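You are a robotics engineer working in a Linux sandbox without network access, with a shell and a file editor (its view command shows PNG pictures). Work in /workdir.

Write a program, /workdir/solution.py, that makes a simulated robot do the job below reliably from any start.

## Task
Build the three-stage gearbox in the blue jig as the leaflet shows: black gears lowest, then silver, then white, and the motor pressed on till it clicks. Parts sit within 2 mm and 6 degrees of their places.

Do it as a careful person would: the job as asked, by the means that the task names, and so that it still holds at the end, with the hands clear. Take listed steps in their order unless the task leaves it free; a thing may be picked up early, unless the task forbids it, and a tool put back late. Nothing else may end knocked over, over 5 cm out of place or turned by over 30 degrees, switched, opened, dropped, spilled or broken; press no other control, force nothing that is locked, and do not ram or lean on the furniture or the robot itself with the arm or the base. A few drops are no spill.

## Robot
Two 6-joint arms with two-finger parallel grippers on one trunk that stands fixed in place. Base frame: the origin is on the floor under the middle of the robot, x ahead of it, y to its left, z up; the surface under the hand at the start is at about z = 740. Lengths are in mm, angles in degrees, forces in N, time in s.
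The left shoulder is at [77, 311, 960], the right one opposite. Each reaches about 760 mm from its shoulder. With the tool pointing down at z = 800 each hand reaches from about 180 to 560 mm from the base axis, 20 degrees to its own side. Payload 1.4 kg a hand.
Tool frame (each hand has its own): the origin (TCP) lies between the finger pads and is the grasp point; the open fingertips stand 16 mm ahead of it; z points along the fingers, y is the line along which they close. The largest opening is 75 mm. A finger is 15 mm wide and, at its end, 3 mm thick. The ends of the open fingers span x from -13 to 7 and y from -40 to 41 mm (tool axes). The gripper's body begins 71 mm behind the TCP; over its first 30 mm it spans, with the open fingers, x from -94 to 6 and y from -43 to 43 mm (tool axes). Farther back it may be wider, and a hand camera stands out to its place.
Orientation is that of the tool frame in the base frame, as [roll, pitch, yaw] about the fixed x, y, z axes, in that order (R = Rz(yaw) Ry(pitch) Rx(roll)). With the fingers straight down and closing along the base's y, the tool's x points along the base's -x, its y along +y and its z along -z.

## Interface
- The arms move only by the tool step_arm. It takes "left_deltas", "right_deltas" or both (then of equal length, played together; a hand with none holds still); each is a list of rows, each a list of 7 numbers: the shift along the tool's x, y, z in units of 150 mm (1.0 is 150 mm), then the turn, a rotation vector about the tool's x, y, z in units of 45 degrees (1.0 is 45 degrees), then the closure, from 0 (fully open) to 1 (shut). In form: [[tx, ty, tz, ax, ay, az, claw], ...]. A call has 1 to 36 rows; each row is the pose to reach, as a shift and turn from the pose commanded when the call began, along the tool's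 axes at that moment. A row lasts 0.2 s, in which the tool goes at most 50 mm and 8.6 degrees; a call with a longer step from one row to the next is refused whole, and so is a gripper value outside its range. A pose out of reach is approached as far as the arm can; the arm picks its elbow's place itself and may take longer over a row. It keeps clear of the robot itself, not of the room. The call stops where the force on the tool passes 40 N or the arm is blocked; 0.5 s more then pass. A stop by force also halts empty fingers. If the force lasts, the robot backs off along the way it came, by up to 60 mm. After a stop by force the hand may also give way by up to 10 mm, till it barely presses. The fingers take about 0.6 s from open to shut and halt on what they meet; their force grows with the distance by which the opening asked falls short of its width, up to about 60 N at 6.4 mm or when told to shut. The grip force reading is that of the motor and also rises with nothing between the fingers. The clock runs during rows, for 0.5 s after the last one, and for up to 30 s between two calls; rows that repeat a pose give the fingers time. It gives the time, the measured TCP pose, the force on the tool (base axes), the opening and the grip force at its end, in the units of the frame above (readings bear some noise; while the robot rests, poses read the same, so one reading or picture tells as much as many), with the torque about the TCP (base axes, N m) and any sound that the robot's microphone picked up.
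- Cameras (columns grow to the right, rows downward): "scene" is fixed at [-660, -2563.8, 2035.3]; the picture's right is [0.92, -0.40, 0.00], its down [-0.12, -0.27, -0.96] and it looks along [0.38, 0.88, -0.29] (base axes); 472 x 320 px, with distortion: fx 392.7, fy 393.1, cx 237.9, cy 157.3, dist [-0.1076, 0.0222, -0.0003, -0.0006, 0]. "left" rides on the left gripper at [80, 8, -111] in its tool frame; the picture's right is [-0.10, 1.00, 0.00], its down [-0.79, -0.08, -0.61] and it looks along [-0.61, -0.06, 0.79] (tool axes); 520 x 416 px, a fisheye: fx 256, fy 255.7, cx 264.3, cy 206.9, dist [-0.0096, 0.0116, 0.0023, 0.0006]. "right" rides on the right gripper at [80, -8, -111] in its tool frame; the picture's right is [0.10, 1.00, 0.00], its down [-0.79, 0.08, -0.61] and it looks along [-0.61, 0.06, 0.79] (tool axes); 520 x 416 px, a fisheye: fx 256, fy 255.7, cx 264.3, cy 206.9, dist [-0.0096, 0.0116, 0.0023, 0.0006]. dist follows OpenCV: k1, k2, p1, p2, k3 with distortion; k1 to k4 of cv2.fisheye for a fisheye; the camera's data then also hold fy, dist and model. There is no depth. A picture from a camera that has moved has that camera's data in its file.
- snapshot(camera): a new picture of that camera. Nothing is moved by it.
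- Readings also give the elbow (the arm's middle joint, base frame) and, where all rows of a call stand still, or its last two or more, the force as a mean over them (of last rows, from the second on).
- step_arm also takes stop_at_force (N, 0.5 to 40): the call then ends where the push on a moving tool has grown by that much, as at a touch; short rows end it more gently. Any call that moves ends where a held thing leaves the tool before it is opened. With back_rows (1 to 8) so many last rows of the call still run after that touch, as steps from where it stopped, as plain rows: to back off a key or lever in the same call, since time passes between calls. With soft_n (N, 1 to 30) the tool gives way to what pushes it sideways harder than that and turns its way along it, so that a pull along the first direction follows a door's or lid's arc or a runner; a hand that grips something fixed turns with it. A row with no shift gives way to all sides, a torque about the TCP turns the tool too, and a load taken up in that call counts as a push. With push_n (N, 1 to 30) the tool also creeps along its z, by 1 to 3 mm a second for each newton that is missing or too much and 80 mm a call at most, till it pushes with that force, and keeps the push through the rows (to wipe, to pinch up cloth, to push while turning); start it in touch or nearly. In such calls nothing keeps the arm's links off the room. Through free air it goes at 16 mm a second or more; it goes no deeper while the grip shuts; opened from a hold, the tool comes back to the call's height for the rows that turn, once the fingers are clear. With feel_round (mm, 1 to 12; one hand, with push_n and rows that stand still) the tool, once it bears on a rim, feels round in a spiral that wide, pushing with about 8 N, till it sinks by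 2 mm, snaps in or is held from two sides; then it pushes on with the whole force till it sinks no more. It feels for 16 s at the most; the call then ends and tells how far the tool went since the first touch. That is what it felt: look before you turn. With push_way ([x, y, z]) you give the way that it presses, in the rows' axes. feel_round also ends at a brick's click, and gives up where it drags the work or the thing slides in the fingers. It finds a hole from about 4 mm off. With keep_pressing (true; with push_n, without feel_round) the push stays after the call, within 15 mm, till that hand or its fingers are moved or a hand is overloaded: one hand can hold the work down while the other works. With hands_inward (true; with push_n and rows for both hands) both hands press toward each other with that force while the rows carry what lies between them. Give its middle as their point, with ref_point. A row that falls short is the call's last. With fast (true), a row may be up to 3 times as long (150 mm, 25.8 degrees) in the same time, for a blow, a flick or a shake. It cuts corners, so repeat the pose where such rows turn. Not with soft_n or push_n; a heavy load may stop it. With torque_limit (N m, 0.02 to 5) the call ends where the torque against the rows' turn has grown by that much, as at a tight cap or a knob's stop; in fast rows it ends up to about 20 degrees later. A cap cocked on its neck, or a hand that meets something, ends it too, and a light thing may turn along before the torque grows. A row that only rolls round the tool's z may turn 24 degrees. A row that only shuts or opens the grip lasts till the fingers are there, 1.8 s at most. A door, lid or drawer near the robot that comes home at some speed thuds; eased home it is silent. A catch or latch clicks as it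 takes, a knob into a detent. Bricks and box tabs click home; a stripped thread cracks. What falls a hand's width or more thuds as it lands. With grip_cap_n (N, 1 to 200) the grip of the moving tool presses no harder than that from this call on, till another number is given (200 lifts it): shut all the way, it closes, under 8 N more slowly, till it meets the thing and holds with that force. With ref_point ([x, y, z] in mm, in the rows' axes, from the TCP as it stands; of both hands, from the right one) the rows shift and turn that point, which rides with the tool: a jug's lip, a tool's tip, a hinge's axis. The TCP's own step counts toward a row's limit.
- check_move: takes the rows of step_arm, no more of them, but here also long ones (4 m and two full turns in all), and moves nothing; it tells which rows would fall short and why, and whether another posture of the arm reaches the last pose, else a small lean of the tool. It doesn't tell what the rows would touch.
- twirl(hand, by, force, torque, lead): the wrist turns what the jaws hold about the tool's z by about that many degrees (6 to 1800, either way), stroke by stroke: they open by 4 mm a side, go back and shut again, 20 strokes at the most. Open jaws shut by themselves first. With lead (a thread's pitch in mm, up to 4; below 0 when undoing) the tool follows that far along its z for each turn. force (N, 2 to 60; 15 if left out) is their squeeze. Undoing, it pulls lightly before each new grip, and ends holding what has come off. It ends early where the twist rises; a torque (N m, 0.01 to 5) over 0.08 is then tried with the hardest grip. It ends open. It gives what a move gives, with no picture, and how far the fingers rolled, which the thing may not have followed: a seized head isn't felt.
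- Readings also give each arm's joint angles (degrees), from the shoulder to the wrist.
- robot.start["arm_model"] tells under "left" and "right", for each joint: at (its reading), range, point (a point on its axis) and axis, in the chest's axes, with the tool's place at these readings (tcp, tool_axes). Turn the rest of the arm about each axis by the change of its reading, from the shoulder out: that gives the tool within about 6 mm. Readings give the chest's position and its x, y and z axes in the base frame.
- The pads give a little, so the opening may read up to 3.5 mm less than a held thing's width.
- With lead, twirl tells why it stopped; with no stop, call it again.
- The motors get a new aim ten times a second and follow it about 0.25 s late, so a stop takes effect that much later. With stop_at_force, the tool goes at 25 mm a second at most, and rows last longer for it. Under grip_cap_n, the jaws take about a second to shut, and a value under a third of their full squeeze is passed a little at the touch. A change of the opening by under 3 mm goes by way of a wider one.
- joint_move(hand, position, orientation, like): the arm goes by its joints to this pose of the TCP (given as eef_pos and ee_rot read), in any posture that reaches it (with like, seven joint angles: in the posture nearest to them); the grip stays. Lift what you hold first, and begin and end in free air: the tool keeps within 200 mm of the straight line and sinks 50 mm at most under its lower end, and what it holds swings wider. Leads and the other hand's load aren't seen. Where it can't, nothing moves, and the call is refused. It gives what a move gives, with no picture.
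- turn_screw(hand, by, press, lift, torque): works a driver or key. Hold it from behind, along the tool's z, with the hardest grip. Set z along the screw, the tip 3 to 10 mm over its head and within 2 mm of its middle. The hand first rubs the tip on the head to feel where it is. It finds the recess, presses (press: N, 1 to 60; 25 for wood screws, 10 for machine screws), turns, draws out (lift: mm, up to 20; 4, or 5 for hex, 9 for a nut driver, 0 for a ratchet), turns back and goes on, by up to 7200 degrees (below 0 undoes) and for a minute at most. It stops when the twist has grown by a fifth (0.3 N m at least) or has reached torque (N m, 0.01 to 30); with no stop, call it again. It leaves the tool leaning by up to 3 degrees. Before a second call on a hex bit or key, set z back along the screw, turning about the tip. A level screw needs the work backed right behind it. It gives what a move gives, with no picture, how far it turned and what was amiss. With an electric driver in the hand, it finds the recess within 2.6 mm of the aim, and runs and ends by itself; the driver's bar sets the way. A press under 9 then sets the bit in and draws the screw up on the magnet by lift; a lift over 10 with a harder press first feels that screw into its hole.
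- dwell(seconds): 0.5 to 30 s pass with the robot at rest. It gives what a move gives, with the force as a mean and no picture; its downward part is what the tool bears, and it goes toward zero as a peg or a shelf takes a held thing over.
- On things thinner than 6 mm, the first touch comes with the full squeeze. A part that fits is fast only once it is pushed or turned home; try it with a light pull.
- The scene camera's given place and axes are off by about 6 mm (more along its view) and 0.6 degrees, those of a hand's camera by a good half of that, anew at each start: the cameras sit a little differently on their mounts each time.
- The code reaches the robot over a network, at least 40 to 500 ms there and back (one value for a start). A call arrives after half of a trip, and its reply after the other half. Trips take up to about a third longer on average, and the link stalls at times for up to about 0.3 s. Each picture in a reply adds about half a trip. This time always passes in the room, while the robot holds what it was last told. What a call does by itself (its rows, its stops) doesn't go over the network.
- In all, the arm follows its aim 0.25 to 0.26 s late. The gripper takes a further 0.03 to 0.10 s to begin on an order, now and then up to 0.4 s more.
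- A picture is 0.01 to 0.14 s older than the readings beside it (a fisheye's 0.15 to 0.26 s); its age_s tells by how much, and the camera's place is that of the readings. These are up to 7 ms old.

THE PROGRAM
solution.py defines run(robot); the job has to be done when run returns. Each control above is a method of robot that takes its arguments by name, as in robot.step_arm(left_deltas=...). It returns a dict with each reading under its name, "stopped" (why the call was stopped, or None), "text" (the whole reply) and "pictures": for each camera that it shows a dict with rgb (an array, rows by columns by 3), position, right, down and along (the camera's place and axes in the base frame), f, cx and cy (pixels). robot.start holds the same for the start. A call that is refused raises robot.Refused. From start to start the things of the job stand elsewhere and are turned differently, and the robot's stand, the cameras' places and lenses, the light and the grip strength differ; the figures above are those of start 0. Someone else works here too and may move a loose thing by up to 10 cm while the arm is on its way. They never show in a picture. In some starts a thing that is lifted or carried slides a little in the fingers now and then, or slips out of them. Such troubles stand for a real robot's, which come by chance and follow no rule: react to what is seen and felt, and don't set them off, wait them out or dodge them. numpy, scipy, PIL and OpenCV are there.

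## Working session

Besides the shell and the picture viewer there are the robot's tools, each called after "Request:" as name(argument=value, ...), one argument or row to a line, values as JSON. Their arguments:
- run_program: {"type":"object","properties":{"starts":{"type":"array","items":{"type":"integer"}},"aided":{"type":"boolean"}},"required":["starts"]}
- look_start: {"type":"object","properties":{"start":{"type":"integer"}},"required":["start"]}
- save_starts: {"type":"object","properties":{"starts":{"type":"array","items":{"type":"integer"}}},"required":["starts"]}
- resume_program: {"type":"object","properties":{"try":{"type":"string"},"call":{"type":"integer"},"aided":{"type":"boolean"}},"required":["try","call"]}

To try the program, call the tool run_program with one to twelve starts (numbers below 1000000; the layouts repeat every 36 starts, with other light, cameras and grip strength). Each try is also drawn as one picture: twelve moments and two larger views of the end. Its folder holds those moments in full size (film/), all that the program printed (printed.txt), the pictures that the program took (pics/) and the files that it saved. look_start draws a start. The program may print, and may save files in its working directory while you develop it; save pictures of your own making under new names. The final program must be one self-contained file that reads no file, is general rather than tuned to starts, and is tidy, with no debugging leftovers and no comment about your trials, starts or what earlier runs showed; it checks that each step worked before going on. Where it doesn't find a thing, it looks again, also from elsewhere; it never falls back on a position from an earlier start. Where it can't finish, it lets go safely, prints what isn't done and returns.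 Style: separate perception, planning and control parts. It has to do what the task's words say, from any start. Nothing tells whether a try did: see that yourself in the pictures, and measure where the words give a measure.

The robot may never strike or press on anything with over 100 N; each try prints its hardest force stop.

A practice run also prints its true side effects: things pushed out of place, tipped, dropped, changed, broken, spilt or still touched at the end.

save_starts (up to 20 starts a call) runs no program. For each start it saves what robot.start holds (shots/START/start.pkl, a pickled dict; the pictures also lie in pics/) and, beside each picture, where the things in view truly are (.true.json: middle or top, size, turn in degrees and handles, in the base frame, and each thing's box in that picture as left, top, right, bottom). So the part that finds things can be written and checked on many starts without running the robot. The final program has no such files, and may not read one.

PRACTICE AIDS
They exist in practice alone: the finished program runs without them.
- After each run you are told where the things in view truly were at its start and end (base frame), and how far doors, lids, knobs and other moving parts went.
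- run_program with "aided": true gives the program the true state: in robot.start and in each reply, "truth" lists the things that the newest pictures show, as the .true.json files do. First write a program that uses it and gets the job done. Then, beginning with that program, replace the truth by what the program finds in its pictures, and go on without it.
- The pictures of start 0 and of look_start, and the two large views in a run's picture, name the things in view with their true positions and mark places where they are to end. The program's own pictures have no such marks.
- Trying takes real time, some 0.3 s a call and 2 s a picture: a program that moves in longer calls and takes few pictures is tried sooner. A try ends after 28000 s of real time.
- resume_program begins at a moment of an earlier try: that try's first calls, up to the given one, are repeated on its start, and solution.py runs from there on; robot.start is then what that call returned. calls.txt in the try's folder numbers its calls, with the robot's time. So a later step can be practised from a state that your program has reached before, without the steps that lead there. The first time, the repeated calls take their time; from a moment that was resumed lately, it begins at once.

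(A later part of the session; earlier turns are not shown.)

```bash
cd /workdir; cat src/24_bench.py src/25_search.py src/30_space.py
```

```text
class Table:
    """The outline of the mat, as far as it has been seen."""

    def __init__(self):
        self.corners = np.zeros((0, 2))

    def widen(self, points):
        points = np.float32(np.vstack([self.corners, points]))
        if len(points):
            self.corners = cv2.approxPolyDP(cv2.convexHull(points), 2, True)[:, 0]

    def margin(self, points):
        """How far points lie within the outline."""
        sides = np.roll(self.corners, -1, 0) - self.corners
        margins = [(points[..., :2] - corner) @ (side[::-1] * (-1, 1) / length(side)) for corner, side in zip(self.corners, sides)]
        return np.min(margins + [np.full(points.shape[:-1], np.inf)], 0)


class Bench:
    """The things that are known, kept up to date together with the arms' calibrations."""
    UPRIGHT, TILTED = np.array([6, 6, .3, .3, .3, 12]), np.array([6, 6, 3, 10, 10, 15])
    SLACK = np.diag([.2 ** 2] * 3 + [.05 ** 2] * 3)

    def __init__(self):
        self.belief = Belief()
        self.things = []
        self.table = Table()

    def add(self, thing, spread):
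        self.things.append(thing)
        self.belief.reset(thing, np.diag(np.square(spread)))
        return thing

    def forget(self, thing):
        self.things.remove(thing)
        self.belief.drop(thing)

    def loosen(self, thing, spread):
        """Allows for a thing's having moved by about that twist."""
        self.belief.derive(thing, self.belief.rows((thing, np.eye(6))), np.diag(np.square(spread)))

    def lacks(self, kind):
        return sum(thing.kind is kind for thing in self.things) < kind.count

    def loose_parts(self):
        return [thing for thing in self.things if thing.kind in PARTS and not thing.fitted and not thing.holder]

    def around(self, thing, reach=70):
        return [other for other in self.things if other is not thing and
                length(other.middle() - thing.middle()) < other.kind.shape.extent + thing.kind.shape.extent + reach]

    def overlaps(self, thing):
        points = apply(thing.pose, np.vstack([thing.kind.shape.rims, thing.kind.shape.middle]))
        return any(other.kind in PARTS + [JIG] and other.kind.shape.distance(apply(inverse(other.pose), points)).min() < -4
                   for other in self.around(thing, 0))

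    def floor(self, point):
        """The height of the flat surface under a point."""
        heights = [TABLE]
        for thing in self.things:
            if thing.kind in (JIG, KIT_PLATE, TRAY):
                base = next(piece for piece in thing.kind.shape.pieces if isinstance(piece, Box))
                if base.distance(apply(inverse(thing.pose), point) * (1, 1, 0)) <= 0:
                    heights.append(TABLE + base.top)
        return max(heights)

    def seen_from(self, picture, thing):
        """The rows that give a thing's twist relative to a camera."""
        origin = thing.pose[:3, 3]
        return self.belief.rows(*thing.terms(origin), (picture.sensor, -picture.sensor.camera_jacobian(picture, origin)))

    def fit(self, picture, thing, spread=np.zeros(6)):
        """Fits a thing to a picture, allowing it a further spread, and learns nothing from it."""
        picture.place()
        prior = self.belief.spread(self.seen_from(picture, thing)) + self.SLACK + np.diag(np.square(spread))
        return fit_edges(picture, thing, prior, self.around(thing))

    def observe(self, picture, thing):
        """Fits a thing to a picture and, if it is there, learns from that."""
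        fit = self.fit(picture, thing)
        if fit.good:
            self.belief.update(self.seen_from(picture, thing), fit.measured, fit.noise)
            picture.place()
        return fit.good

    def take(self, thing, sensor):
        """The fingers have closed on a thing: they centre it and square its axis to their pads."""
        tool, origin = sensor.present_tool(), thing.pose[:3, 3]
        rows = self.belief.rows(*thing.terms(origin), (sensor, -sensor.tool_jacobian(sensor.q, sensor.play, origin)))
        rows = turned(tool).T @ rows
        rows[[1, 3, 5]] = 0
        place = inverse(tool) @ thing.pose
        axis = place[:3, 2]
        place = nudged(place, np.r_[0, -place[1, 3], 0, np.cross(axis, axis * (1, 0, 1)) / RAD])
        thing.place, thing.holder, thing.fitted = place, sensor, False
        level = np.cross((0, 1, 0), tool[2, :3])
        noise = np.diag([.15, .15, .15, .5, 1, .5]) ** 2
        noise[:3, :3] += 2 ** 2 * np.outer(level, level)
        noise[3:, 3:] += 4 ** 2 * np.outer(axis, axis)
        self.belief.derive(thing, rows, noise)

    def touch(self, thing, base, height):
        """A held thing has come to rest at a height, which rises and falls with that of its base."""
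        origin = thing.pose[:3, 3]
        rows = self.belief.rows(*thing.terms(origin)) - (self.belief.rows(*base.terms(origin)) if base else 0)
        self.belief.update(rows[2:3], np.clip([height - origin[2]], -3, 3), np.eye(1) * 0.6 ** 2)

    def put(self, thing, base, offset, spread):
        """A thing lies at an offset from another one, give or take the spread."""
        thing.place, thing.holder, thing.fitted = base.pose @ offset, None, True
        self.belief.derive(thing, self.belief.rows(*base.terms(thing.place[:3, 3])), np.diag(np.square(spread)))


def resting_attitudes(kind):
    """The ways in which a kind of thing can rest, as rotations."""
    upright = [turn('z', yaw) for yaw in kind.yaws(15 if kind.period == 180 else 360)]
    return upright + [turn('z', way) @ turn('y', tilt) @ turn('z', yaw) for tilt in kind.tilts
                      for way in range(0, 180 if tilt == 90 else 360, 30) for yaw in kind.yaws(45 if kind.period == 180 else 360)]


@dataclass(eq=False)
class Guess:
    """A thing that may lie in a picture, its gain in all pictures, and its gain for each pixel."""
    thing: Thing
    sight: Sight
    gain: float = 0.0
    density: float = 0.0
    rivals: list = None

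    @property
    def upright(self):
        return tilt_of(self.thing.pose) < 5


class Finder:
    """Finds things in pictures by trying their shapes on the colours that nothing else explains."""
    LEAST_DENSITY, TILT_DOUBT = 0.7, 0.9

    def __init__(self, bench, pictures):
        self.bench, self.sights = bench, [Sight(picture) for picture in pictures]
        self.adopted = {}
        bench.table.widen(np.vstack([sight.mat_points() for sight in self.sights]))
        for sight in self.sights:
            sight.keep_within(bench.table)
        loose = bench.loose_parts()
        for thing in bench.things:
            if thing not in loose:
                self.explain(thing)
        for part in loose:
            if self.gone(part):
                bench.forget(part)
        for part in bench.loose_parts():
            self.explain(part)

    def explain(self, thing):
        for sight in self.sights:
            sight.explain(thing)

    def gone(self, part):
        """Whether a part is missing from a place that is in plain view."""
        gain = covered = 0
        for sight in self.sights:
            picture = sight.picture
            if length(part.middle() - picture.eye) < 300 and picture.shows(apply(part.pose, part.kind.shape.rims), 5).all():
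                match = sight.match(part, int(8 / picture.pixel_size(part.middle())))
                gain, covered = gain + match[0], covered + match[1]
        return covered > 60 and gain < 0.1 * covered

    def rested(self, kind, attitude, picture, pixel):
        """A thing that rests in an attitude with its middle at a pixel."""
        middle = apply(attitude, kind.shape.middle)
        above = middle[2] - apply(attitude, kind.shape.rims)[:, 2].min()
        point = picture.at_height(pixel, TABLE + 3 + above)
        point = picture.at_height(pixel, self.bench.floor(point) + above)
        return Thing(kind, shift(*(point - middle)) @ attitude)

    def guesses(self, kinds):
        """Lays each kind upright on each patch, and keeps one guess of a kind for each place."""
        materials = {piece.material for kind in kinds for piece in kind.shape.pieces} - {'mirror'}
        options = []
        for sight in self.sights:
            for pixel, area, span in sight.blobs(materials):
                scale = sight.picture.pixel_size(sight.picture.at_height(pixel, TABLE + 15))
                for kind in kinds:
                    if area * scale ** 2 > 0.7 * min(kind.shape.radius, 45) ** 2:
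                        gain, covered, middle = sight.match(self.rested(kind, np.eye(4), sight.picture, pixel), span // 2 + 2)
                        if gain > 0.1 * covered > 0:
                            options.append(Guess(self.rested(kind, np.eye(4), sight.picture, middle), sight, gain))
        kept = []
        for guess in sorted(options, key=lambda option: -option.gain):
            thing = guess.thing
            if not any(other.thing.kind is thing.kind and length(other.thing.middle() - thing.middle()) < 10 for other in kept):
                kept.append(guess)
        return kept

    def weigh(self, guess):
        gain, covered = np.sum([sight.match(guess.thing, 2)[:2] for sight in self.sights], 0)
        guess.gain, guess.density = gain, gain / (covered + 10)

    def try_attitudes(self, guess):
        """The guess in the attitude that fits best, with the next best ones as its rivals."""
        kind, picture = guess.thing.kind, guess.sight.picture
        pixel = picture.project(guess.thing.middle())
        slack = int(0.3 * kind.shape.radius / picture.pixel_size(guess.thing.middle())) + 1
        options = []
        for attitude in resting_attitudes(kind):
            gain, _, middle = guess.sight.match(self.rested(kind, attitude, picture, pixel), slack)
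            options.append(Guess(self.rested(kind, attitude, picture, middle), guess.sight, gain))
        options.sort(key=lambda option: -option.gain)
        options = [o for o in options if o.upright][:2] + [o for o in options if not o.upright][:4]
        for option in options:
            self.weigh(option)
            option.rivals = options
        doubt = 0 if kind is PLANET else self.TILT_DOUBT
        return max(options, key=lambda option: option.gain * (1 if option.upright else doubt))

    def find(self, kinds):
        """Adds the things of those kinds that are seen and not yet known, the surest first."""
        kinds = [kind for kind in kinds if self.bench.lacks(kind)]
        guesses, found = self.guesses(kinds) if kinds else [], []
        for guess in guesses:
            self.weigh(guess)
        while guesses:
            guess = max(guesses, key=lambda option: option.gain)
            guesses.remove(guess)
            if not self.bench.lacks(guess.thing.kind) or self.bench.overlaps(guess.thing):
                continue
            if not guess.rivals:
                guesses.append(self.try_attitudes(guess))
            elif guess.density > self.LEAST_DENSITY and (guess.thing.kind is not PLANET or self.outlined(guess)):
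                found.append(self.adopt(guess))
                for other in guesses:
                    if length(other.thing.middle() - guess.thing.middle()) < 100:
                        self.weigh(other)
        return found

    def outlined(self, guess):
        """Whether a guess has sharp edges, which a shadow lacks."""
        prior, others = np.diag([1.5, 1.5, 1, 1, 1, 1]) ** 2, self.bench.around(guess.thing)
        return any(fit_edges(guess.sight.picture, rival.thing, prior, others).support > 0.6 for rival in guess.rivals[:2])

    def adopt(self, guess):
        thing = self.bench.add(guess.thing, Bench.UPRIGHT if guess.upright else Bench.TILTED)
        thing.shade = np.percentile(np.concatenate([sight.brightness(thing) for sight in self.sights] + [[0]]), 60)
        self.adopted[thing] = guess
        self.explain(thing)
        return thing

    def find_parts(self):
        return self.find(LARGE_PARTS) + self.find(SMALL_PARTS)

    def sharpen(self, part):
        """Lets its edges decide how a part just found lies. Returns whether they are there."""
        guess, bench = self.adopted[part], self.bench
        picture, options = guess.sight.picture, []
        for place, upright in [(rival.thing.place, rival.upright) for rival in guess.rivals]:
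            part.place, spread = place, Bench.UPRIGHT if upright else Bench.TILTED
            bench.belief.reset(part, np.diag(spread ** 2))
            fit = bench.fit(picture, part)
            if part.kind.period == 120:
                part.place = fit.pose @ turn('z', pin_yaw(picture, Thing(part.kind, fit.pose)))
                fit = bench.fit(picture, part)
            if upright or tilt_of(fit.pose) > 6:
                options.append((fit.support * (1 if upright else self.TILT_DOUBT), part.place, spread))
        _, part.place, spread = max(options, key=lambda option: option[0])
        bench.belief.reset(part, np.diag(spread ** 2))
        return bench.observe(picture, part)

    def find_flat(self, kind, material, half_sizes, yaws, offset=0.0):
        """Finds a large thing by the rectangle of its colour on the table, offset along its x."""
        cell, low = 5, np.array([100, -900])
        grid = np.dstack([*np.mgrid[low[0]:1100:cell, low[1]:900:cell], np.full((1000 // cell, 1800 // cell), TABLE + 3)])
        total, weight = np.zeros(grid.shape[:2]), np.full(grid.shape[:2], 0.3)
        for sight in self.sights:
            pixels = np.float32(sight.picture.project(grid))
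            total += cv2.remap(sight.gain(material) / Sight.MOST_GAIN, pixels, None, cv2.INTER_NEAREST)
            weight += cv2.remap(np.float32(sight.open), pixels, None, cv2.INTER_NEAREST)
        reach = int(length(half_sizes) / cell) + 8
        around = np.dstack(np.mgrid[-reach:reach + 1, -reach:reach + 1]) * cell
        options = []
        for yaw in yaws:
            beyond = (abs(around @ turn('z', yaw)[:2, :2]) - half_sizes).max(2)
            pattern = np.float32(np.where(beyond < 0, 1, -1) * (abs(beyond) < 24))
            scores = cv2.filter2D(np.float32(total / weight), -1, pattern, borderType=cv2.BORDER_CONSTANT) / abs(pattern).sum()
            options.append((scores.max(), yaw, low + cell * np.array(np.unravel_index(scores.argmax(), scores.shape))))
        score, yaw, point = max(options, key=lambda option: option[0])
        if score > 0.2:
            thing = self.bench.add(Thing(kind, shift(*point, TABLE) @ turn('z', yaw) @ shift(-offset)), [5, 5, .3, .03, .03, 2])
            for sight in sorted(self.sights, key=lambda sight: length(sight.picture.eye - thing.middle()))[:3]:
                if kind is not LEAFLET:
                    self.bench.observe(sight.picture, thing)
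            self.explain(thing)

    def find_fixtures(self, jig):
        """Finds what stands about besides the parts. The kit plate lies square to the jig."""
        yaw = heading(jig.pose[:3, 0])
        for kind, *description in ((KIT_PLATE, 'cream', (137, 101), yaw + np.arange(-4, 5, 2)),
                                   (TRAY, 'blue', (100, 80), range(0, 180, 3)),
                                   (LEAFLET, 'paper', (70, 210), range(-30, 31, 2), -26)):
            if self.bench.lacks(kind):
                self.find_flat(kind, *description)


# ================================================================ planning

@functools.lru_cache(None)
def hand_balls(opening):
    """The hand as balls in the tool frame: rows of x, y, z and radius."""
    balls = []
    for z in (15.5, 12.5, 9, 5, 0, -6, -13, -21, -30, -40):
        far, thick = max(-3 - 1.2 * (Gripper.TIP - z), -66), 3 + 0.42 * (Gripper.TIP - z)
        radius = min(0.5 + 0.15 * (Gripper.TIP - z), thick / 2)
        for x in np.linspace(far + radius, 7 - radius, int((7 - far) / (2.5 + 1.3 * radius)) + 2):
            for y in {radius, thick - radius}:
                balls += [(x, side * (opening / 2 + y), z, radius) for side in (-1, 1)]
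    half = max(45, opening / 2 + 42)
    balls += [(x, y, z, 14) for x in (-85, -60, -35, -8) for y in np.linspace(14 - half, half - 14, 6) for z in (-54, -80)]
    balls += [(-44, 0, z, 42) for z in (-110, -140, -170)]
    return np.array(balls + [(82, y, -115, 16) for y in (-8, 8)] + [(x, 0, -125, 14) for x in (15, 40, 60)])


def arm_balls(chain, q):
    """The links from the shoulder to the wrist as balls in the base frame, for many postures."""
    frames = chain.frames(q)
    joints = [f[..., :3, 3] for f in frames[1:5]]
    centres = [a + (b - a) * t for a, b in zip(joints, joints[1:]) for t in (0, .25, .5, .75)] + [joints[-1]]
    centres = np.stack(centres, -2)
    return np.concatenate([centres, np.full(centres.shape[:-1] + (1,), 48.0)], -1)


def placed(balls, poses):
    """Balls moved by each of many poses."""
    centres = balls[:, :3] @ poses[:, :3, :3].transpose(0, 2, 1) + poses[:, None, :3, 3]
    return np.concatenate([centres, np.broadcast_to(balls[:, 3:], centres.shape[:2] + (1,))], -1)


def clearance(balls, things, limit=30.0):
    """The least distance of each set of balls from the table and the things, up to a limit."""
    flat = balls.reshape(-1, 4)
    gap = np.minimum(flat[:, 2] - flat[:, 3] - TABLE, limit)
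    low, high = flat[:, :3].min(0) - flat[:, 3].max() - limit, flat[:, :3].max(0) + flat[:, 3].max() + limit
    for thing in things:
        shape, pose = thing.kind.shape, thing.pose
        rims = apply(pose, shape.rims)
        if (rims.max(0) > low).all() and (rims.min(0) < high).all():
            outside = np.maximum(rims.min(0) - flat[:, :3], flat[:, :3] - rims.max(0))
            near = np.maximum(np.maximum(outside[:, 0], outside[:, 1]), outside[:, 2]) - flat[:, 3] < gap
            gap[near] = np.minimum(gap[near], shape.distance(apply(inverse(pose), flat[near, :3])) - flat[near, 3])
    return gap.reshape(balls.shape[:-1]).min(-1)


def hand_pose(chain, azimuth, radius, z, pitch, roll=0.0):
    """A tool pose in the arm's own polar terms; pitch leans the fingers outward."""
    return shift(*chain.base[:2]) @ turn('z', azimuth) @ shift(radius, 0, z) @ turn('y', 180 - pitch) @ turn('z', -roll)


def grasp_pose(angle, pitch, lowest):
    """The tool's pose in a part's frame: closing level across its axis, the fingertips reaching
    down to lowest."""
    pitch = np.asarray(pitch, float)
    beside = 4.5 * np.clip(1 - pitch / 50, 0, 1)
    raised = 10 * np.sin(np.maximum(-pitch, 0) * RAD)
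    return turn('z', angle) @ shift(-beside, 0, lowest + raised) @ turn('y', 180 - pitch) @ shift(-7, 0, -Gripper.TIP)
```

```bash
cd /workdir; cat src/31_planner.py src/40_arm.py
```

```text
@dataclass
class Plan:
    """Which arm takes a part, the tool's pose in the part's frame, and the pose at which the
    part is to be set down for a better grip, if it is."""
    cost: float
    arm: object
    grasp: np.ndarray
    relay: np.ndarray = None


class Planner:
    """Rates hand poses by reach, posture and clearance, and chooses grasps and routes by that."""
    ANGLES, PITCHES = np.arange(0, 360, 10), np.array([-10, 0, 8, 15, 22, 29, 36, 42, 47, 51])
    PICK_GAP, RELEASE_GAP = 14, 8
    OUT_OF_QUESTION = 150

    def __init__(self, bench, arms):
        self.bench, self.arms = bench, arms
        self.grasps = {kind: grasp_pose(*np.meshgrid(self.ANGLES, self.PITCHES), kind.grip_height) for kind in PARTS}
        self.fouling = {kind: self.fouls(kind) for kind in PARTS}

    def fouls(self, kind):
        """The cost of each grasp for coming near the part itself elsewhere than at the pads."""
        grasps = shift(z=TABLE + 100) @ self.grasps[kind]
        balls = placed(hand_balls(kind.width + 8), grasps.reshape(-1, 4, 4))
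        gap = clearance(balls, [Thing(kind, shift(z=TABLE + 100))], 4).reshape(grasps.shape[:2])
        return np.where(gap > 1.5, (4 - gap) ** 2 / 2, np.inf)

    def obstacles(self, but=None):
        return [thing for thing in self.bench.things if thing is not but and not thing.holder] + [Thing(STAND, np.eye(4))]

    def posture_costs(self, tools, precise):
        """The cost of tool poses for each arm. Fitting a part wants a bent elbow and a steep view."""
        costs = []
        for arm in self.arms:
            foot = inverse(arm.sensor.foot())
            q, above = arm.chain.solve(foot @ tools), arm.chain.solve(foot @ shift(z=45) @ tools)
            margin = np.minimum(arm.chain.margin(q), arm.chain.margin(above))
            lean = 180 - tilt_of(tools)
            cost = (q[..., 4] / 30) ** 2 + (q[..., 5] / 65) ** 2 + (np.maximum(22 - margin, 0) / 5) ** 2
            cost += (np.maximum(lean - 38, 0) / 8) ** 2 + (np.maximum(30 - q[..., 2], 0) / 8) ** 2
            if precise:
                cost += ((lean - 10) / 11) ** 2 + (np.maximum(48 - q[..., 2], 0) / 8) ** 2
            costs.append(np.where(margin > 4, cost, np.inf))
        return np.array(costs)

    def costs(self, tools, part, opening, precise=False):
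        """The cost of tool poses for each arm, with the fingers that far open."""
        costs = self.posture_costs(tools, precise)
        worth = costs.min(0) < min(costs.min() + 60, np.inf)
        crowding = np.full(worth.shape, np.inf)
        if worth.any():
            balls = placed(hand_balls(min(opening, Gripper.WIDEST)), tools[worth])
            gap = clearance(balls, self.obstacles(part), 2)
            wanted = np.clip(1.5 + 0.3 * (Gripper.TIP - hand_balls(0)[:, 2]), 0, 8)
            padded = placed(hand_balls(min(opening, Gripper.WIDEST)), shift(z=4) @ tools[worth])
            padded[..., 3] += wanted + 3
            crowding[worth] = (clearance(padded, self.obstacles(part), 0) / 2.5) ** 2 + 6 * np.maximum(1 - gap, 0) ** 2
        return costs + crowding

    @staticmethod
    def best_turn(kind, costs):
        """For each grasp angle, the least cost over the turns that leave the part looking the same."""
        return np.min([np.roll(costs, -k, -1) for k in range(0, 36, int(kind.period) // 10 or 1)], 0)

    def plan(self, part, goal, relays=0):
        """The best way to take a part to a goal pose; each relay so far makes another dearer."""
        kind, grasps = part.kind, self.grasps[part.kind]
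        pick = self.costs(part.pose @ grasps, part, kind.width + self.PICK_GAP) + self.fouling[kind]
        pick += np.array([length(part.pose[:3, 3] - arm.tool()[:3, 3]) > 120 for arm in self.arms])[:, None, None]
        fit = self.best_turn(kind, self.costs(goal @ grasps, part, kind.width + self.RELEASE_GAP, True) + self.fouling[kind])
        plans = [self.cheapest(kind, pick + fit)]
        detour = (12 if kind in (SPINDLE, MOTOR) else 6) * (1 + 2 * relays)
        if plans[0].cost > pick.min() + fit.min() + detour:
            plans += self.relays(part, self.best_turn(kind, pick), pick, fit, detour)
        best = min(plans, key=lambda plan: plan.cost)
        if not best.cost < self.OUT_OF_QUESTION:
            raise Setback(f'no grasp reaches the {kind.name}')
        return best

    def cheapest(self, kind, costs, relay=None):
        arm, pitch, angle = np.unravel_index(costs.argmin(), costs.shape)
        return Plan(costs.min(), self.arms[arm], self.grasps[kind][pitch, angle], relay)

    def free_spots(self, part):
        """Places on the bare mat with room for a part."""
        spots = np.dstack(np.mgrid[260:680:40, -400:401:40]).reshape(-1, 2)
        balls = np.c_[spots, np.full(len(spots), TABLE + 10), np.zeros(len(spots))]
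        room = np.min([other.kind.shape.distance(apply(inverse(other.pose), balls[:, :3] - (0, 0, 8)))
                       for other in self.obstacles(part)], 0)
        return spots[np.minimum(room, self.bench.table.margin(spots) - 30) > part.kind.shape.radius + 22]

    def relays(self, part, any_pick, pick, fit, detour):
        """Plans that set the part down where another grasp, or the other arm, can take over."""
        kind, grasps = part.kind, self.grasps[part.kind]
        rolled = (np.arange(36)[:, None] + np.arange(36)) % 36

        def plan_for(spot, there):
            there = there[..., rolled].transpose(2, 0, 1, 3)
            totals = (there + pick).min((1, 2, 3)) + (there + fit).min((1, 2, 3))
            yaw = totals.argmin()
            plan = self.cheapest(kind, there[yaw] + pick, spot @ turn('z', self.ANGLES[yaw]))
            plan.cost = totals[yaw] + detour
            return plan

        spots = [shift(*spot, TABLE) for spot in self.free_spots(part)]
        spots.sort(key=lambda spot: plan_for(spot, self.posture_costs(spot @ grasps, False)).cost)
        return [plan_for(spot, self.costs(spot @ grasps, part, kind.width + self.PICK_GAP)) for spot in spots[:6]]

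    def best_pose(self, arm, part, goal):
        """Of the poses at which the held part looks as at the goal, the one that suits its arm."""
        poses = goal @ turn('z', np.arange(0, 360, part.kind.period or 10))
        costs = self.costs(poses @ inverse(part.place), part, part.kind.width + self.RELEASE_GAP, True)[self.arms.index(arm)]
        if not costs.min() < self.OUT_OF_QUESTION:
            raise Setback(f'the {part.kind.name} lies badly in the hand')
        return poses[costs.argmin()]

    def view(self, arm, point, distance, roll=0, pitch=10, off_axis=10):
        """A posture whose camera sees a point from a distance, at an angle off the tool's axis."""
        for lean in range(pitch, pitch + 45, 5):
            tool = turn('z', heading(point - arm.chain.base)) @ turn('y', 180 - lean) @ turn('z', -roll)
            seen = arm.sensor.mount[:3, 3] + distance * turn('y', -off_axis)[:3, 2]
            tool = shift(*point) @ tool @ shift(*-seen)
            q = arm.chain.solve(tool)
            if arm.chain.margin(q) > 8 and tool[2, 3] > TABLE + 110 and self.gaps(arm, [q, q])[0].min() > 25:
                return q
        return None

    def gaps(self, arm, postures):
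        """The clearance of an arm and its load along a joint path, and the tool's travel along it."""
        true = [arm.sensor.true_angles(q) for q in postures]
        path = np.vstack([np.linspace(a, b, int(3 * arm.rows_needed(a, b)) + 2) for a, b in zip(true, true[1:])])
        tools = arm.sensor.foot() @ arm.chain.tool(path)
        balls = [hand_balls(round(max(arm.opening, arm.asked_opening)))]
        for part in self.bench.things:
            if part.holder is arm.sensor:
                balls.append(np.pad(apply(part.place, part.kind.shape.rims[::2]), ((0, 0), (0, 1))))
        obstacles = self.obstacles()
        gaps = np.minimum(clearance(placed(np.vstack(balls), tools), obstacles), clearance(arm_balls(arm.chain, path), obstacles))
        return gaps, np.r_[0, np.cumsum(length(np.diff(tools[:, :3, 3], axis=0)))]

    @staticmethod
    def lifted(arm, q, height, back):
        """A posture with the tool at a height and drawn back toward the shoulder; None if there is none."""
        tool = arm.chain.tool(q)
        outward = (tool[:3, 3] - arm.chain.base) * (1, 1, 0)
        for further in range(0, 120, 10):
            q = arm.chain.solve(shift(*(-(back + further) * outward / length(outward))[:2], height - tool[2, 3]) @ tool)
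            if arm.chain.margin(q) > 6:
                return q
        return None

    def route(self, arm, goal):
        """Joint waypoints to a posture that keep clear of everything; the ends may lie close to things."""
        top = arm.chain.tool(np.array([arm.q, goal]))[:, 2, 3].max()
        routes = [[goal]] + [[self.lifted(arm, q, top + lift, back) for q in (arm.q, goal)] + [goal]
                             for lift, back in ((0, 0), (30, 0), (60, 0), (100, 0), (60, 60), (140, 30), (120, 110), (200, 60))]
        options = []
        for waypoints in routes:
            waypoints = [q for q in waypoints if q is not None]
            gaps, travel = self.gaps(arm, [arm.q] + waypoints)
            wanted = np.minimum(np.minimum(gaps[0] + 0.2 * travel, gaps[-1] + 0.2 * (travel[-1] - travel)) - 2, 26)
            options.append((np.max(wanted - gaps), waypoints))
            if options[-1][0] <= 0:
                break
        lack, waypoints = min(options, key=lambda option: option[0])
        if lack > 18:
            raise Setback('there is no clear way for the arm')
        return waypoints


# ================================================================ control

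class Drive:
    """What an arm's motors have been told, and how far they rest behind it.

    A joint stops short by its friction, against the way it last went, and sags under the load
    in the hand. Both are learnt from the moves, and so is the command itself, which the robot
    changes when a move is stopped or falls short.
    """
    STIFFNESS = np.array([80, 76, 76, 11, 10, 10])
    SAG = np.array([0, -.13, -.12, 0, 0, 0])
    SCATTER = np.array([.15, .35, .5, .3, .2, .15])

    def __init__(self, chain, q):
        self.chain, self.command = chain, q.copy()
        self.friction, self.mass = np.array([.38, 1.38, .88, .68, .6, .68]), 0.0
        self.belief = Belief()
        self.belief.reset(self, np.diag([.1] * 6 + [0] * 7) ** 2)

    def correct(self, change):
        self.friction = self.friction + change[:6]
        self.command = self.command - change[6:12]
        self.mass += change[12]

    def sag(self, q):
        """The lag of each joint under one kilogram in the hand."""
        lever = self.chain.jacobian(q, self.chain.tool(q)[:3, 3])[2] / RAD / 1000
        return 9.81 * lever / self.STIFFNESS / RAD

    def aim(self, q, direction=0):
        """The command under which joints that go in a direction come to rest at q."""
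        return q + self.friction * direction + self.SAG + self.mass * self.sag(q)

    def learn(self, q, direction, lead):
        """Learns from where joints came to rest, under a command that led the present one."""
        went = direction != 0
        rows = np.c_[np.diag(direction), np.eye(6), self.sag(q)]
        residual = np.clip(self.command + lead - self.aim(q, direction), -2.5, 2.5)
        self.belief.update(rows[went], residual[went], np.diag(self.SCATTER[went] ** 2))

    def load(self, mass):
        self.mass = mass
        self.belief.fade(self, slice(12, 13), np.zeros(1), (0.15 * mass) ** 2)

    def lose_track(self, q):
        self.command = self.aim(q)
        self.belief.fade(self, slice(6, 12), np.zeros(6), self.friction ** 2)


class Arm:
    """Moves one arm by joint paths, and leaves its motors slack within their friction."""
    ROW_SHIFT, ROW_TURN, MOST_ROWS = 46.0, 8.0, 36
    PULSE_START, PULSE_GAIN = np.array([.72, 1.6, 1.1, .8, .78, .75]), 0.7
    PULSE_SCATTER = np.array([.12, .3, .35, .09, .07, .1])

    def __init__(self, robot, name, belief):
        self.robot, self.name = robot, name
        self.side = 1 if name == 'left' else -1
        model = robot.start['arm_model'][name]
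        self.chain = Chain(model, np.round(robot.start['chest position']))
        self.q, self.play = self.chain.angles(model['at']), np.zeros(6)
        self.sensor = Sensor(self.chain, self.q, robot.start['pictures'][name], belief)
        self.drive = Drive(self.chain, self.q)
        self.pulse_start = np.tile(self.PULSE_START, (2, 1))
        self.asked_opening, self.clicked = Gripper.WIDEST, False
        self.read(robot.start)

    def read(self, reply, direction=np.zeros(6)):
        """Takes the angles from a reply, sharpened by the finer reading of the tool's pose."""
        self.reply = reply
        self.opening, self.squeeze = reply[self.name + '_gripper_width'], reply[self.name + '_finger_force']
        q = self.chain.angles(reply[self.name + '_joint angles'])
        roll, pitch, yaw = reply[self.name + '_ee_rot']
        tool = shift(*reply[self.name + '_eef_pos']) @ turn('z', yaw) @ turn('y', pitch) @ turn('x', roll)
        weights = np.array([.4] * 3 + [.7] * 3)
        jacobian = self.chain.jacobian(q, tool[:3, 3]) * weights[:, None]
        error = difference(tool, self.chain.tool(q)) * weights
        q = q + np.linalg.solve(jacobian.T @ jacobian + np.eye(6), jacobian.T @ error)
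        crossed = (q - self.q) * (abs(q - self.q) > 0.12) / Sensor.HALF_PLAY
        self.play = np.where(direction, direction, np.clip(self.play + crossed, -1, 1))
        self.q = q
        self.sensor.moved_to(q, self.play)

    def tool(self):
        """Where the tool truly is."""
        return self.sensor.present_tool()

    def picture(self):
        data = self.robot.snapshot(camera=self.name)['pictures'][self.name]
        return Picture(data, self.sensor, self.play, self.opening)

    def rows_needed(self, start, end):
        poses = self.chain.tool(np.linspace(start, end, 5))
        steps = np.array([difference(b, a) for a, b in zip(poses, poses[1:])])
        return 4 * max(length(steps[:, :3]).max() / self.ROW_SHIFT, length(steps[:, 3:]).max() / self.ROW_TURN)

    def send(self, commands, direction=np.zeros(6), **options):
        """Plays joint commands, one a row, with more rows between those that lie far apart."""
        rows = [self.drive.command]
        for command in commands:
            count = max(1, int(np.ceil(self.rows_needed(rows[-1], command))))
            rows += list(np.linspace(rows[-1], command, count + 1)[1:])
        closure = float(np.clip(1 - self.asked_opening / Gripper.WIDEST, 0, 1))
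        for first in range(1, len(rows), self.MOST_ROWS):
            part = np.array(rows[first:first + self.MOST_ROWS])
            poses = inverse(self.chain.tool(self.drive.command)) @ self.chain.tool(part)
            deltas = [[*map(float, difference(p, np.eye(4)) / np.repeat([150, 45], 3)), closure] for p in poses]
            reply = self.robot.step_arm(**{self.name + '_deltas': deltas}, **options)
            self.clicked |= 'click' in reply['text']
            self.drive.command = part[-1]
            self.read(reply, direction)
            if reply['stopped'] or 'out of reach' in reply['text']:
                self.drive.lose_track(self.q)
                raise Setback(reply['stopped'] or 'a move fell short')

    def follow(self, path, rest=1, free=True):
        """Goes through joint angles, one set a row. Moves in free air teach the drive."""
        commands, previous = [], self.q
        direction, travel = np.zeros(6), np.zeros(6)
        for q in path:
            travel = np.where((q - previous) * travel < 0, 0, travel) + q - previous
            direction = np.where(abs(travel) > 0.1, np.sign(travel), direction)
            if not commands:
                commands.append(self.drive.aim(self.q, direction))
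            commands.append(self.drive.aim(q, direction))
            previous = q
        if abs(path[-1] - self.q).max() > 10:
            self.pulse_start[:] = self.PULSE_START
        lead = direction * self.drive.friction
        direction = direction * (abs(travel) > 0.8)
        self.send(commands + commands[-1:] * rest + [commands[-1] - lead], direction)
        if free and direction.any():
            self.drive.learn(self.q, direction, lead)

    def move(self, *waypoints, speed=0.9, **options):
        """Goes through joint waypoints, gently at the start and at the end."""
        points = np.array([self.q, *waypoints])
        marks = np.cumsum([0] + [self.rows_needed(a, b) + 1e-6 for a, b in zip(points, points[1:])])
        ramp = 3
        count = max(2, int(np.ceil(marks[-1] / speed + ramp - 1)))
        pace = np.minimum(np.minimum(np.arange(count) + 1, count - np.arange(count) - .5), ramp)
        progress = np.cumsum(pace) / pace.sum() * marks[-1]
        self.follow(np.array([np.interp(progress, marks, joint) for joint in points.T]).T, **options)

    def aim(self, tool):
        """The motor angles for a true pose of the tool, approached from here."""
        travel = self.sensor.solve(tool, self.play) - self.q
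        return self.sensor.solve(tool, np.where(abs(travel) > 0.15, np.sign(travel), self.play))

    def glide(self, goal, speed=0.5, **options):
        """Takes the tool to a pose along a straight line."""
        tool = self.tool()
        twist = difference(goal, tool)
        count = int(length(twist[:3]) / 15) + 1
        self.move(*[self.aim(nudged(tool, twist * (k + 1) / count)) for k in range(count)], speed=speed, **options)

    def error(self, goal, point):
        """The twist about a point that would take the tool to a pose."""
        tool = self.tool()
        return carried(point - tool[:3, 3]) @ difference(goal, tool)

    def best_step(self, error, jacobian):
        """The step of those joints whose gain is worth their scatter."""
        scatter = (self.PULSE_SCATTER * length(jacobian.T)) ** 2
        options = [(error @ error, np.zeros(6))]
        for moving in map(np.array, list(itertools.product((False, True), repeat=6))[1:]):
            step = np.zeros(6)
            step[moving] = np.linalg.lstsq(jacobian[:, moving], error, rcond=None)[0]
            options.append((length(error - jacobian @ step) ** 2 + scatter @ (moving * (1 + step ** 2)), step))
        return min(options, key=lambda option: option[0])[1]

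    def settle(self, goal, point, weights, tolerance, tries=7):
        """Brings the tool close to a pose by short pulses, which break a joint loose for a small
        step. The weights turn a twist about the point into a distance; returns what is left."""
        for _ in range(tries):
            error = weights @ self.error(goal, point)
            step = self.best_step(error, weights @ self.chain.jacobian(self.q, point))
            if length(error) < tolerance or not step.any():
                break
            way = np.sign(step)
            wanted = self.q + step + abs(way) * (way - self.play) * Sensor.HALF_PLAY
            if abs(step).max() > 1.2:
                self.move(wanted, speed=0.1)
                continue
            entry = (way > 0).astype(int), np.arange(6)
            pulse = self.drive.aim(self.q) + way * self.pulse_start[entry] + step / self.PULSE_GAIN
            self.send([pulse, pulse, self.drive.aim(wanted)])
            self.pulse_start[entry] += way * np.clip(wanted - self.q, -0.35, 0.35)
        return length(weights @ self.error(goal, point))

    def arc(self, point):
        """How a point in the hand moves as the shoulder alone lowers it by 1 mm."""
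        motion = self.chain.jacobian(self.q, point)[:3, 1]
        return motion / -motion[2]

    def dip(self, point, depth):
        """Lowers a point in the hand by the shoulder alone. Friction holds the other joints, so
        the path is known far better than that of a move of all of them."""
        step = np.eye(6)[1] * depth / -self.chain.jacobian(self.q, point)[2, 1]
        self.follow([self.q + step * share for share in (.3, .6, .85, 1)], free=False)

    def press(self, point, force):
        """Presses a point in the hand straight down with a force, and lets off again."""
        torque = -force * self.chain.jacobian(self.q, point)[2] / RAD / 1000
        start = self.drive.aim(self.q, np.eye(6)[1])
        lead = torque / Drive.STIFFNESS / RAD
        self.send([start + lead * share for share in (.3, .6, .85, 1, 1, 1)])
        self.send([self.drive.aim(self.q)])

    def grip(self, opening):
        self.asked_opening = float(np.clip(opening, 0, Gripper.WIDEST))
        self.send([self.drive.command] * 2)
```

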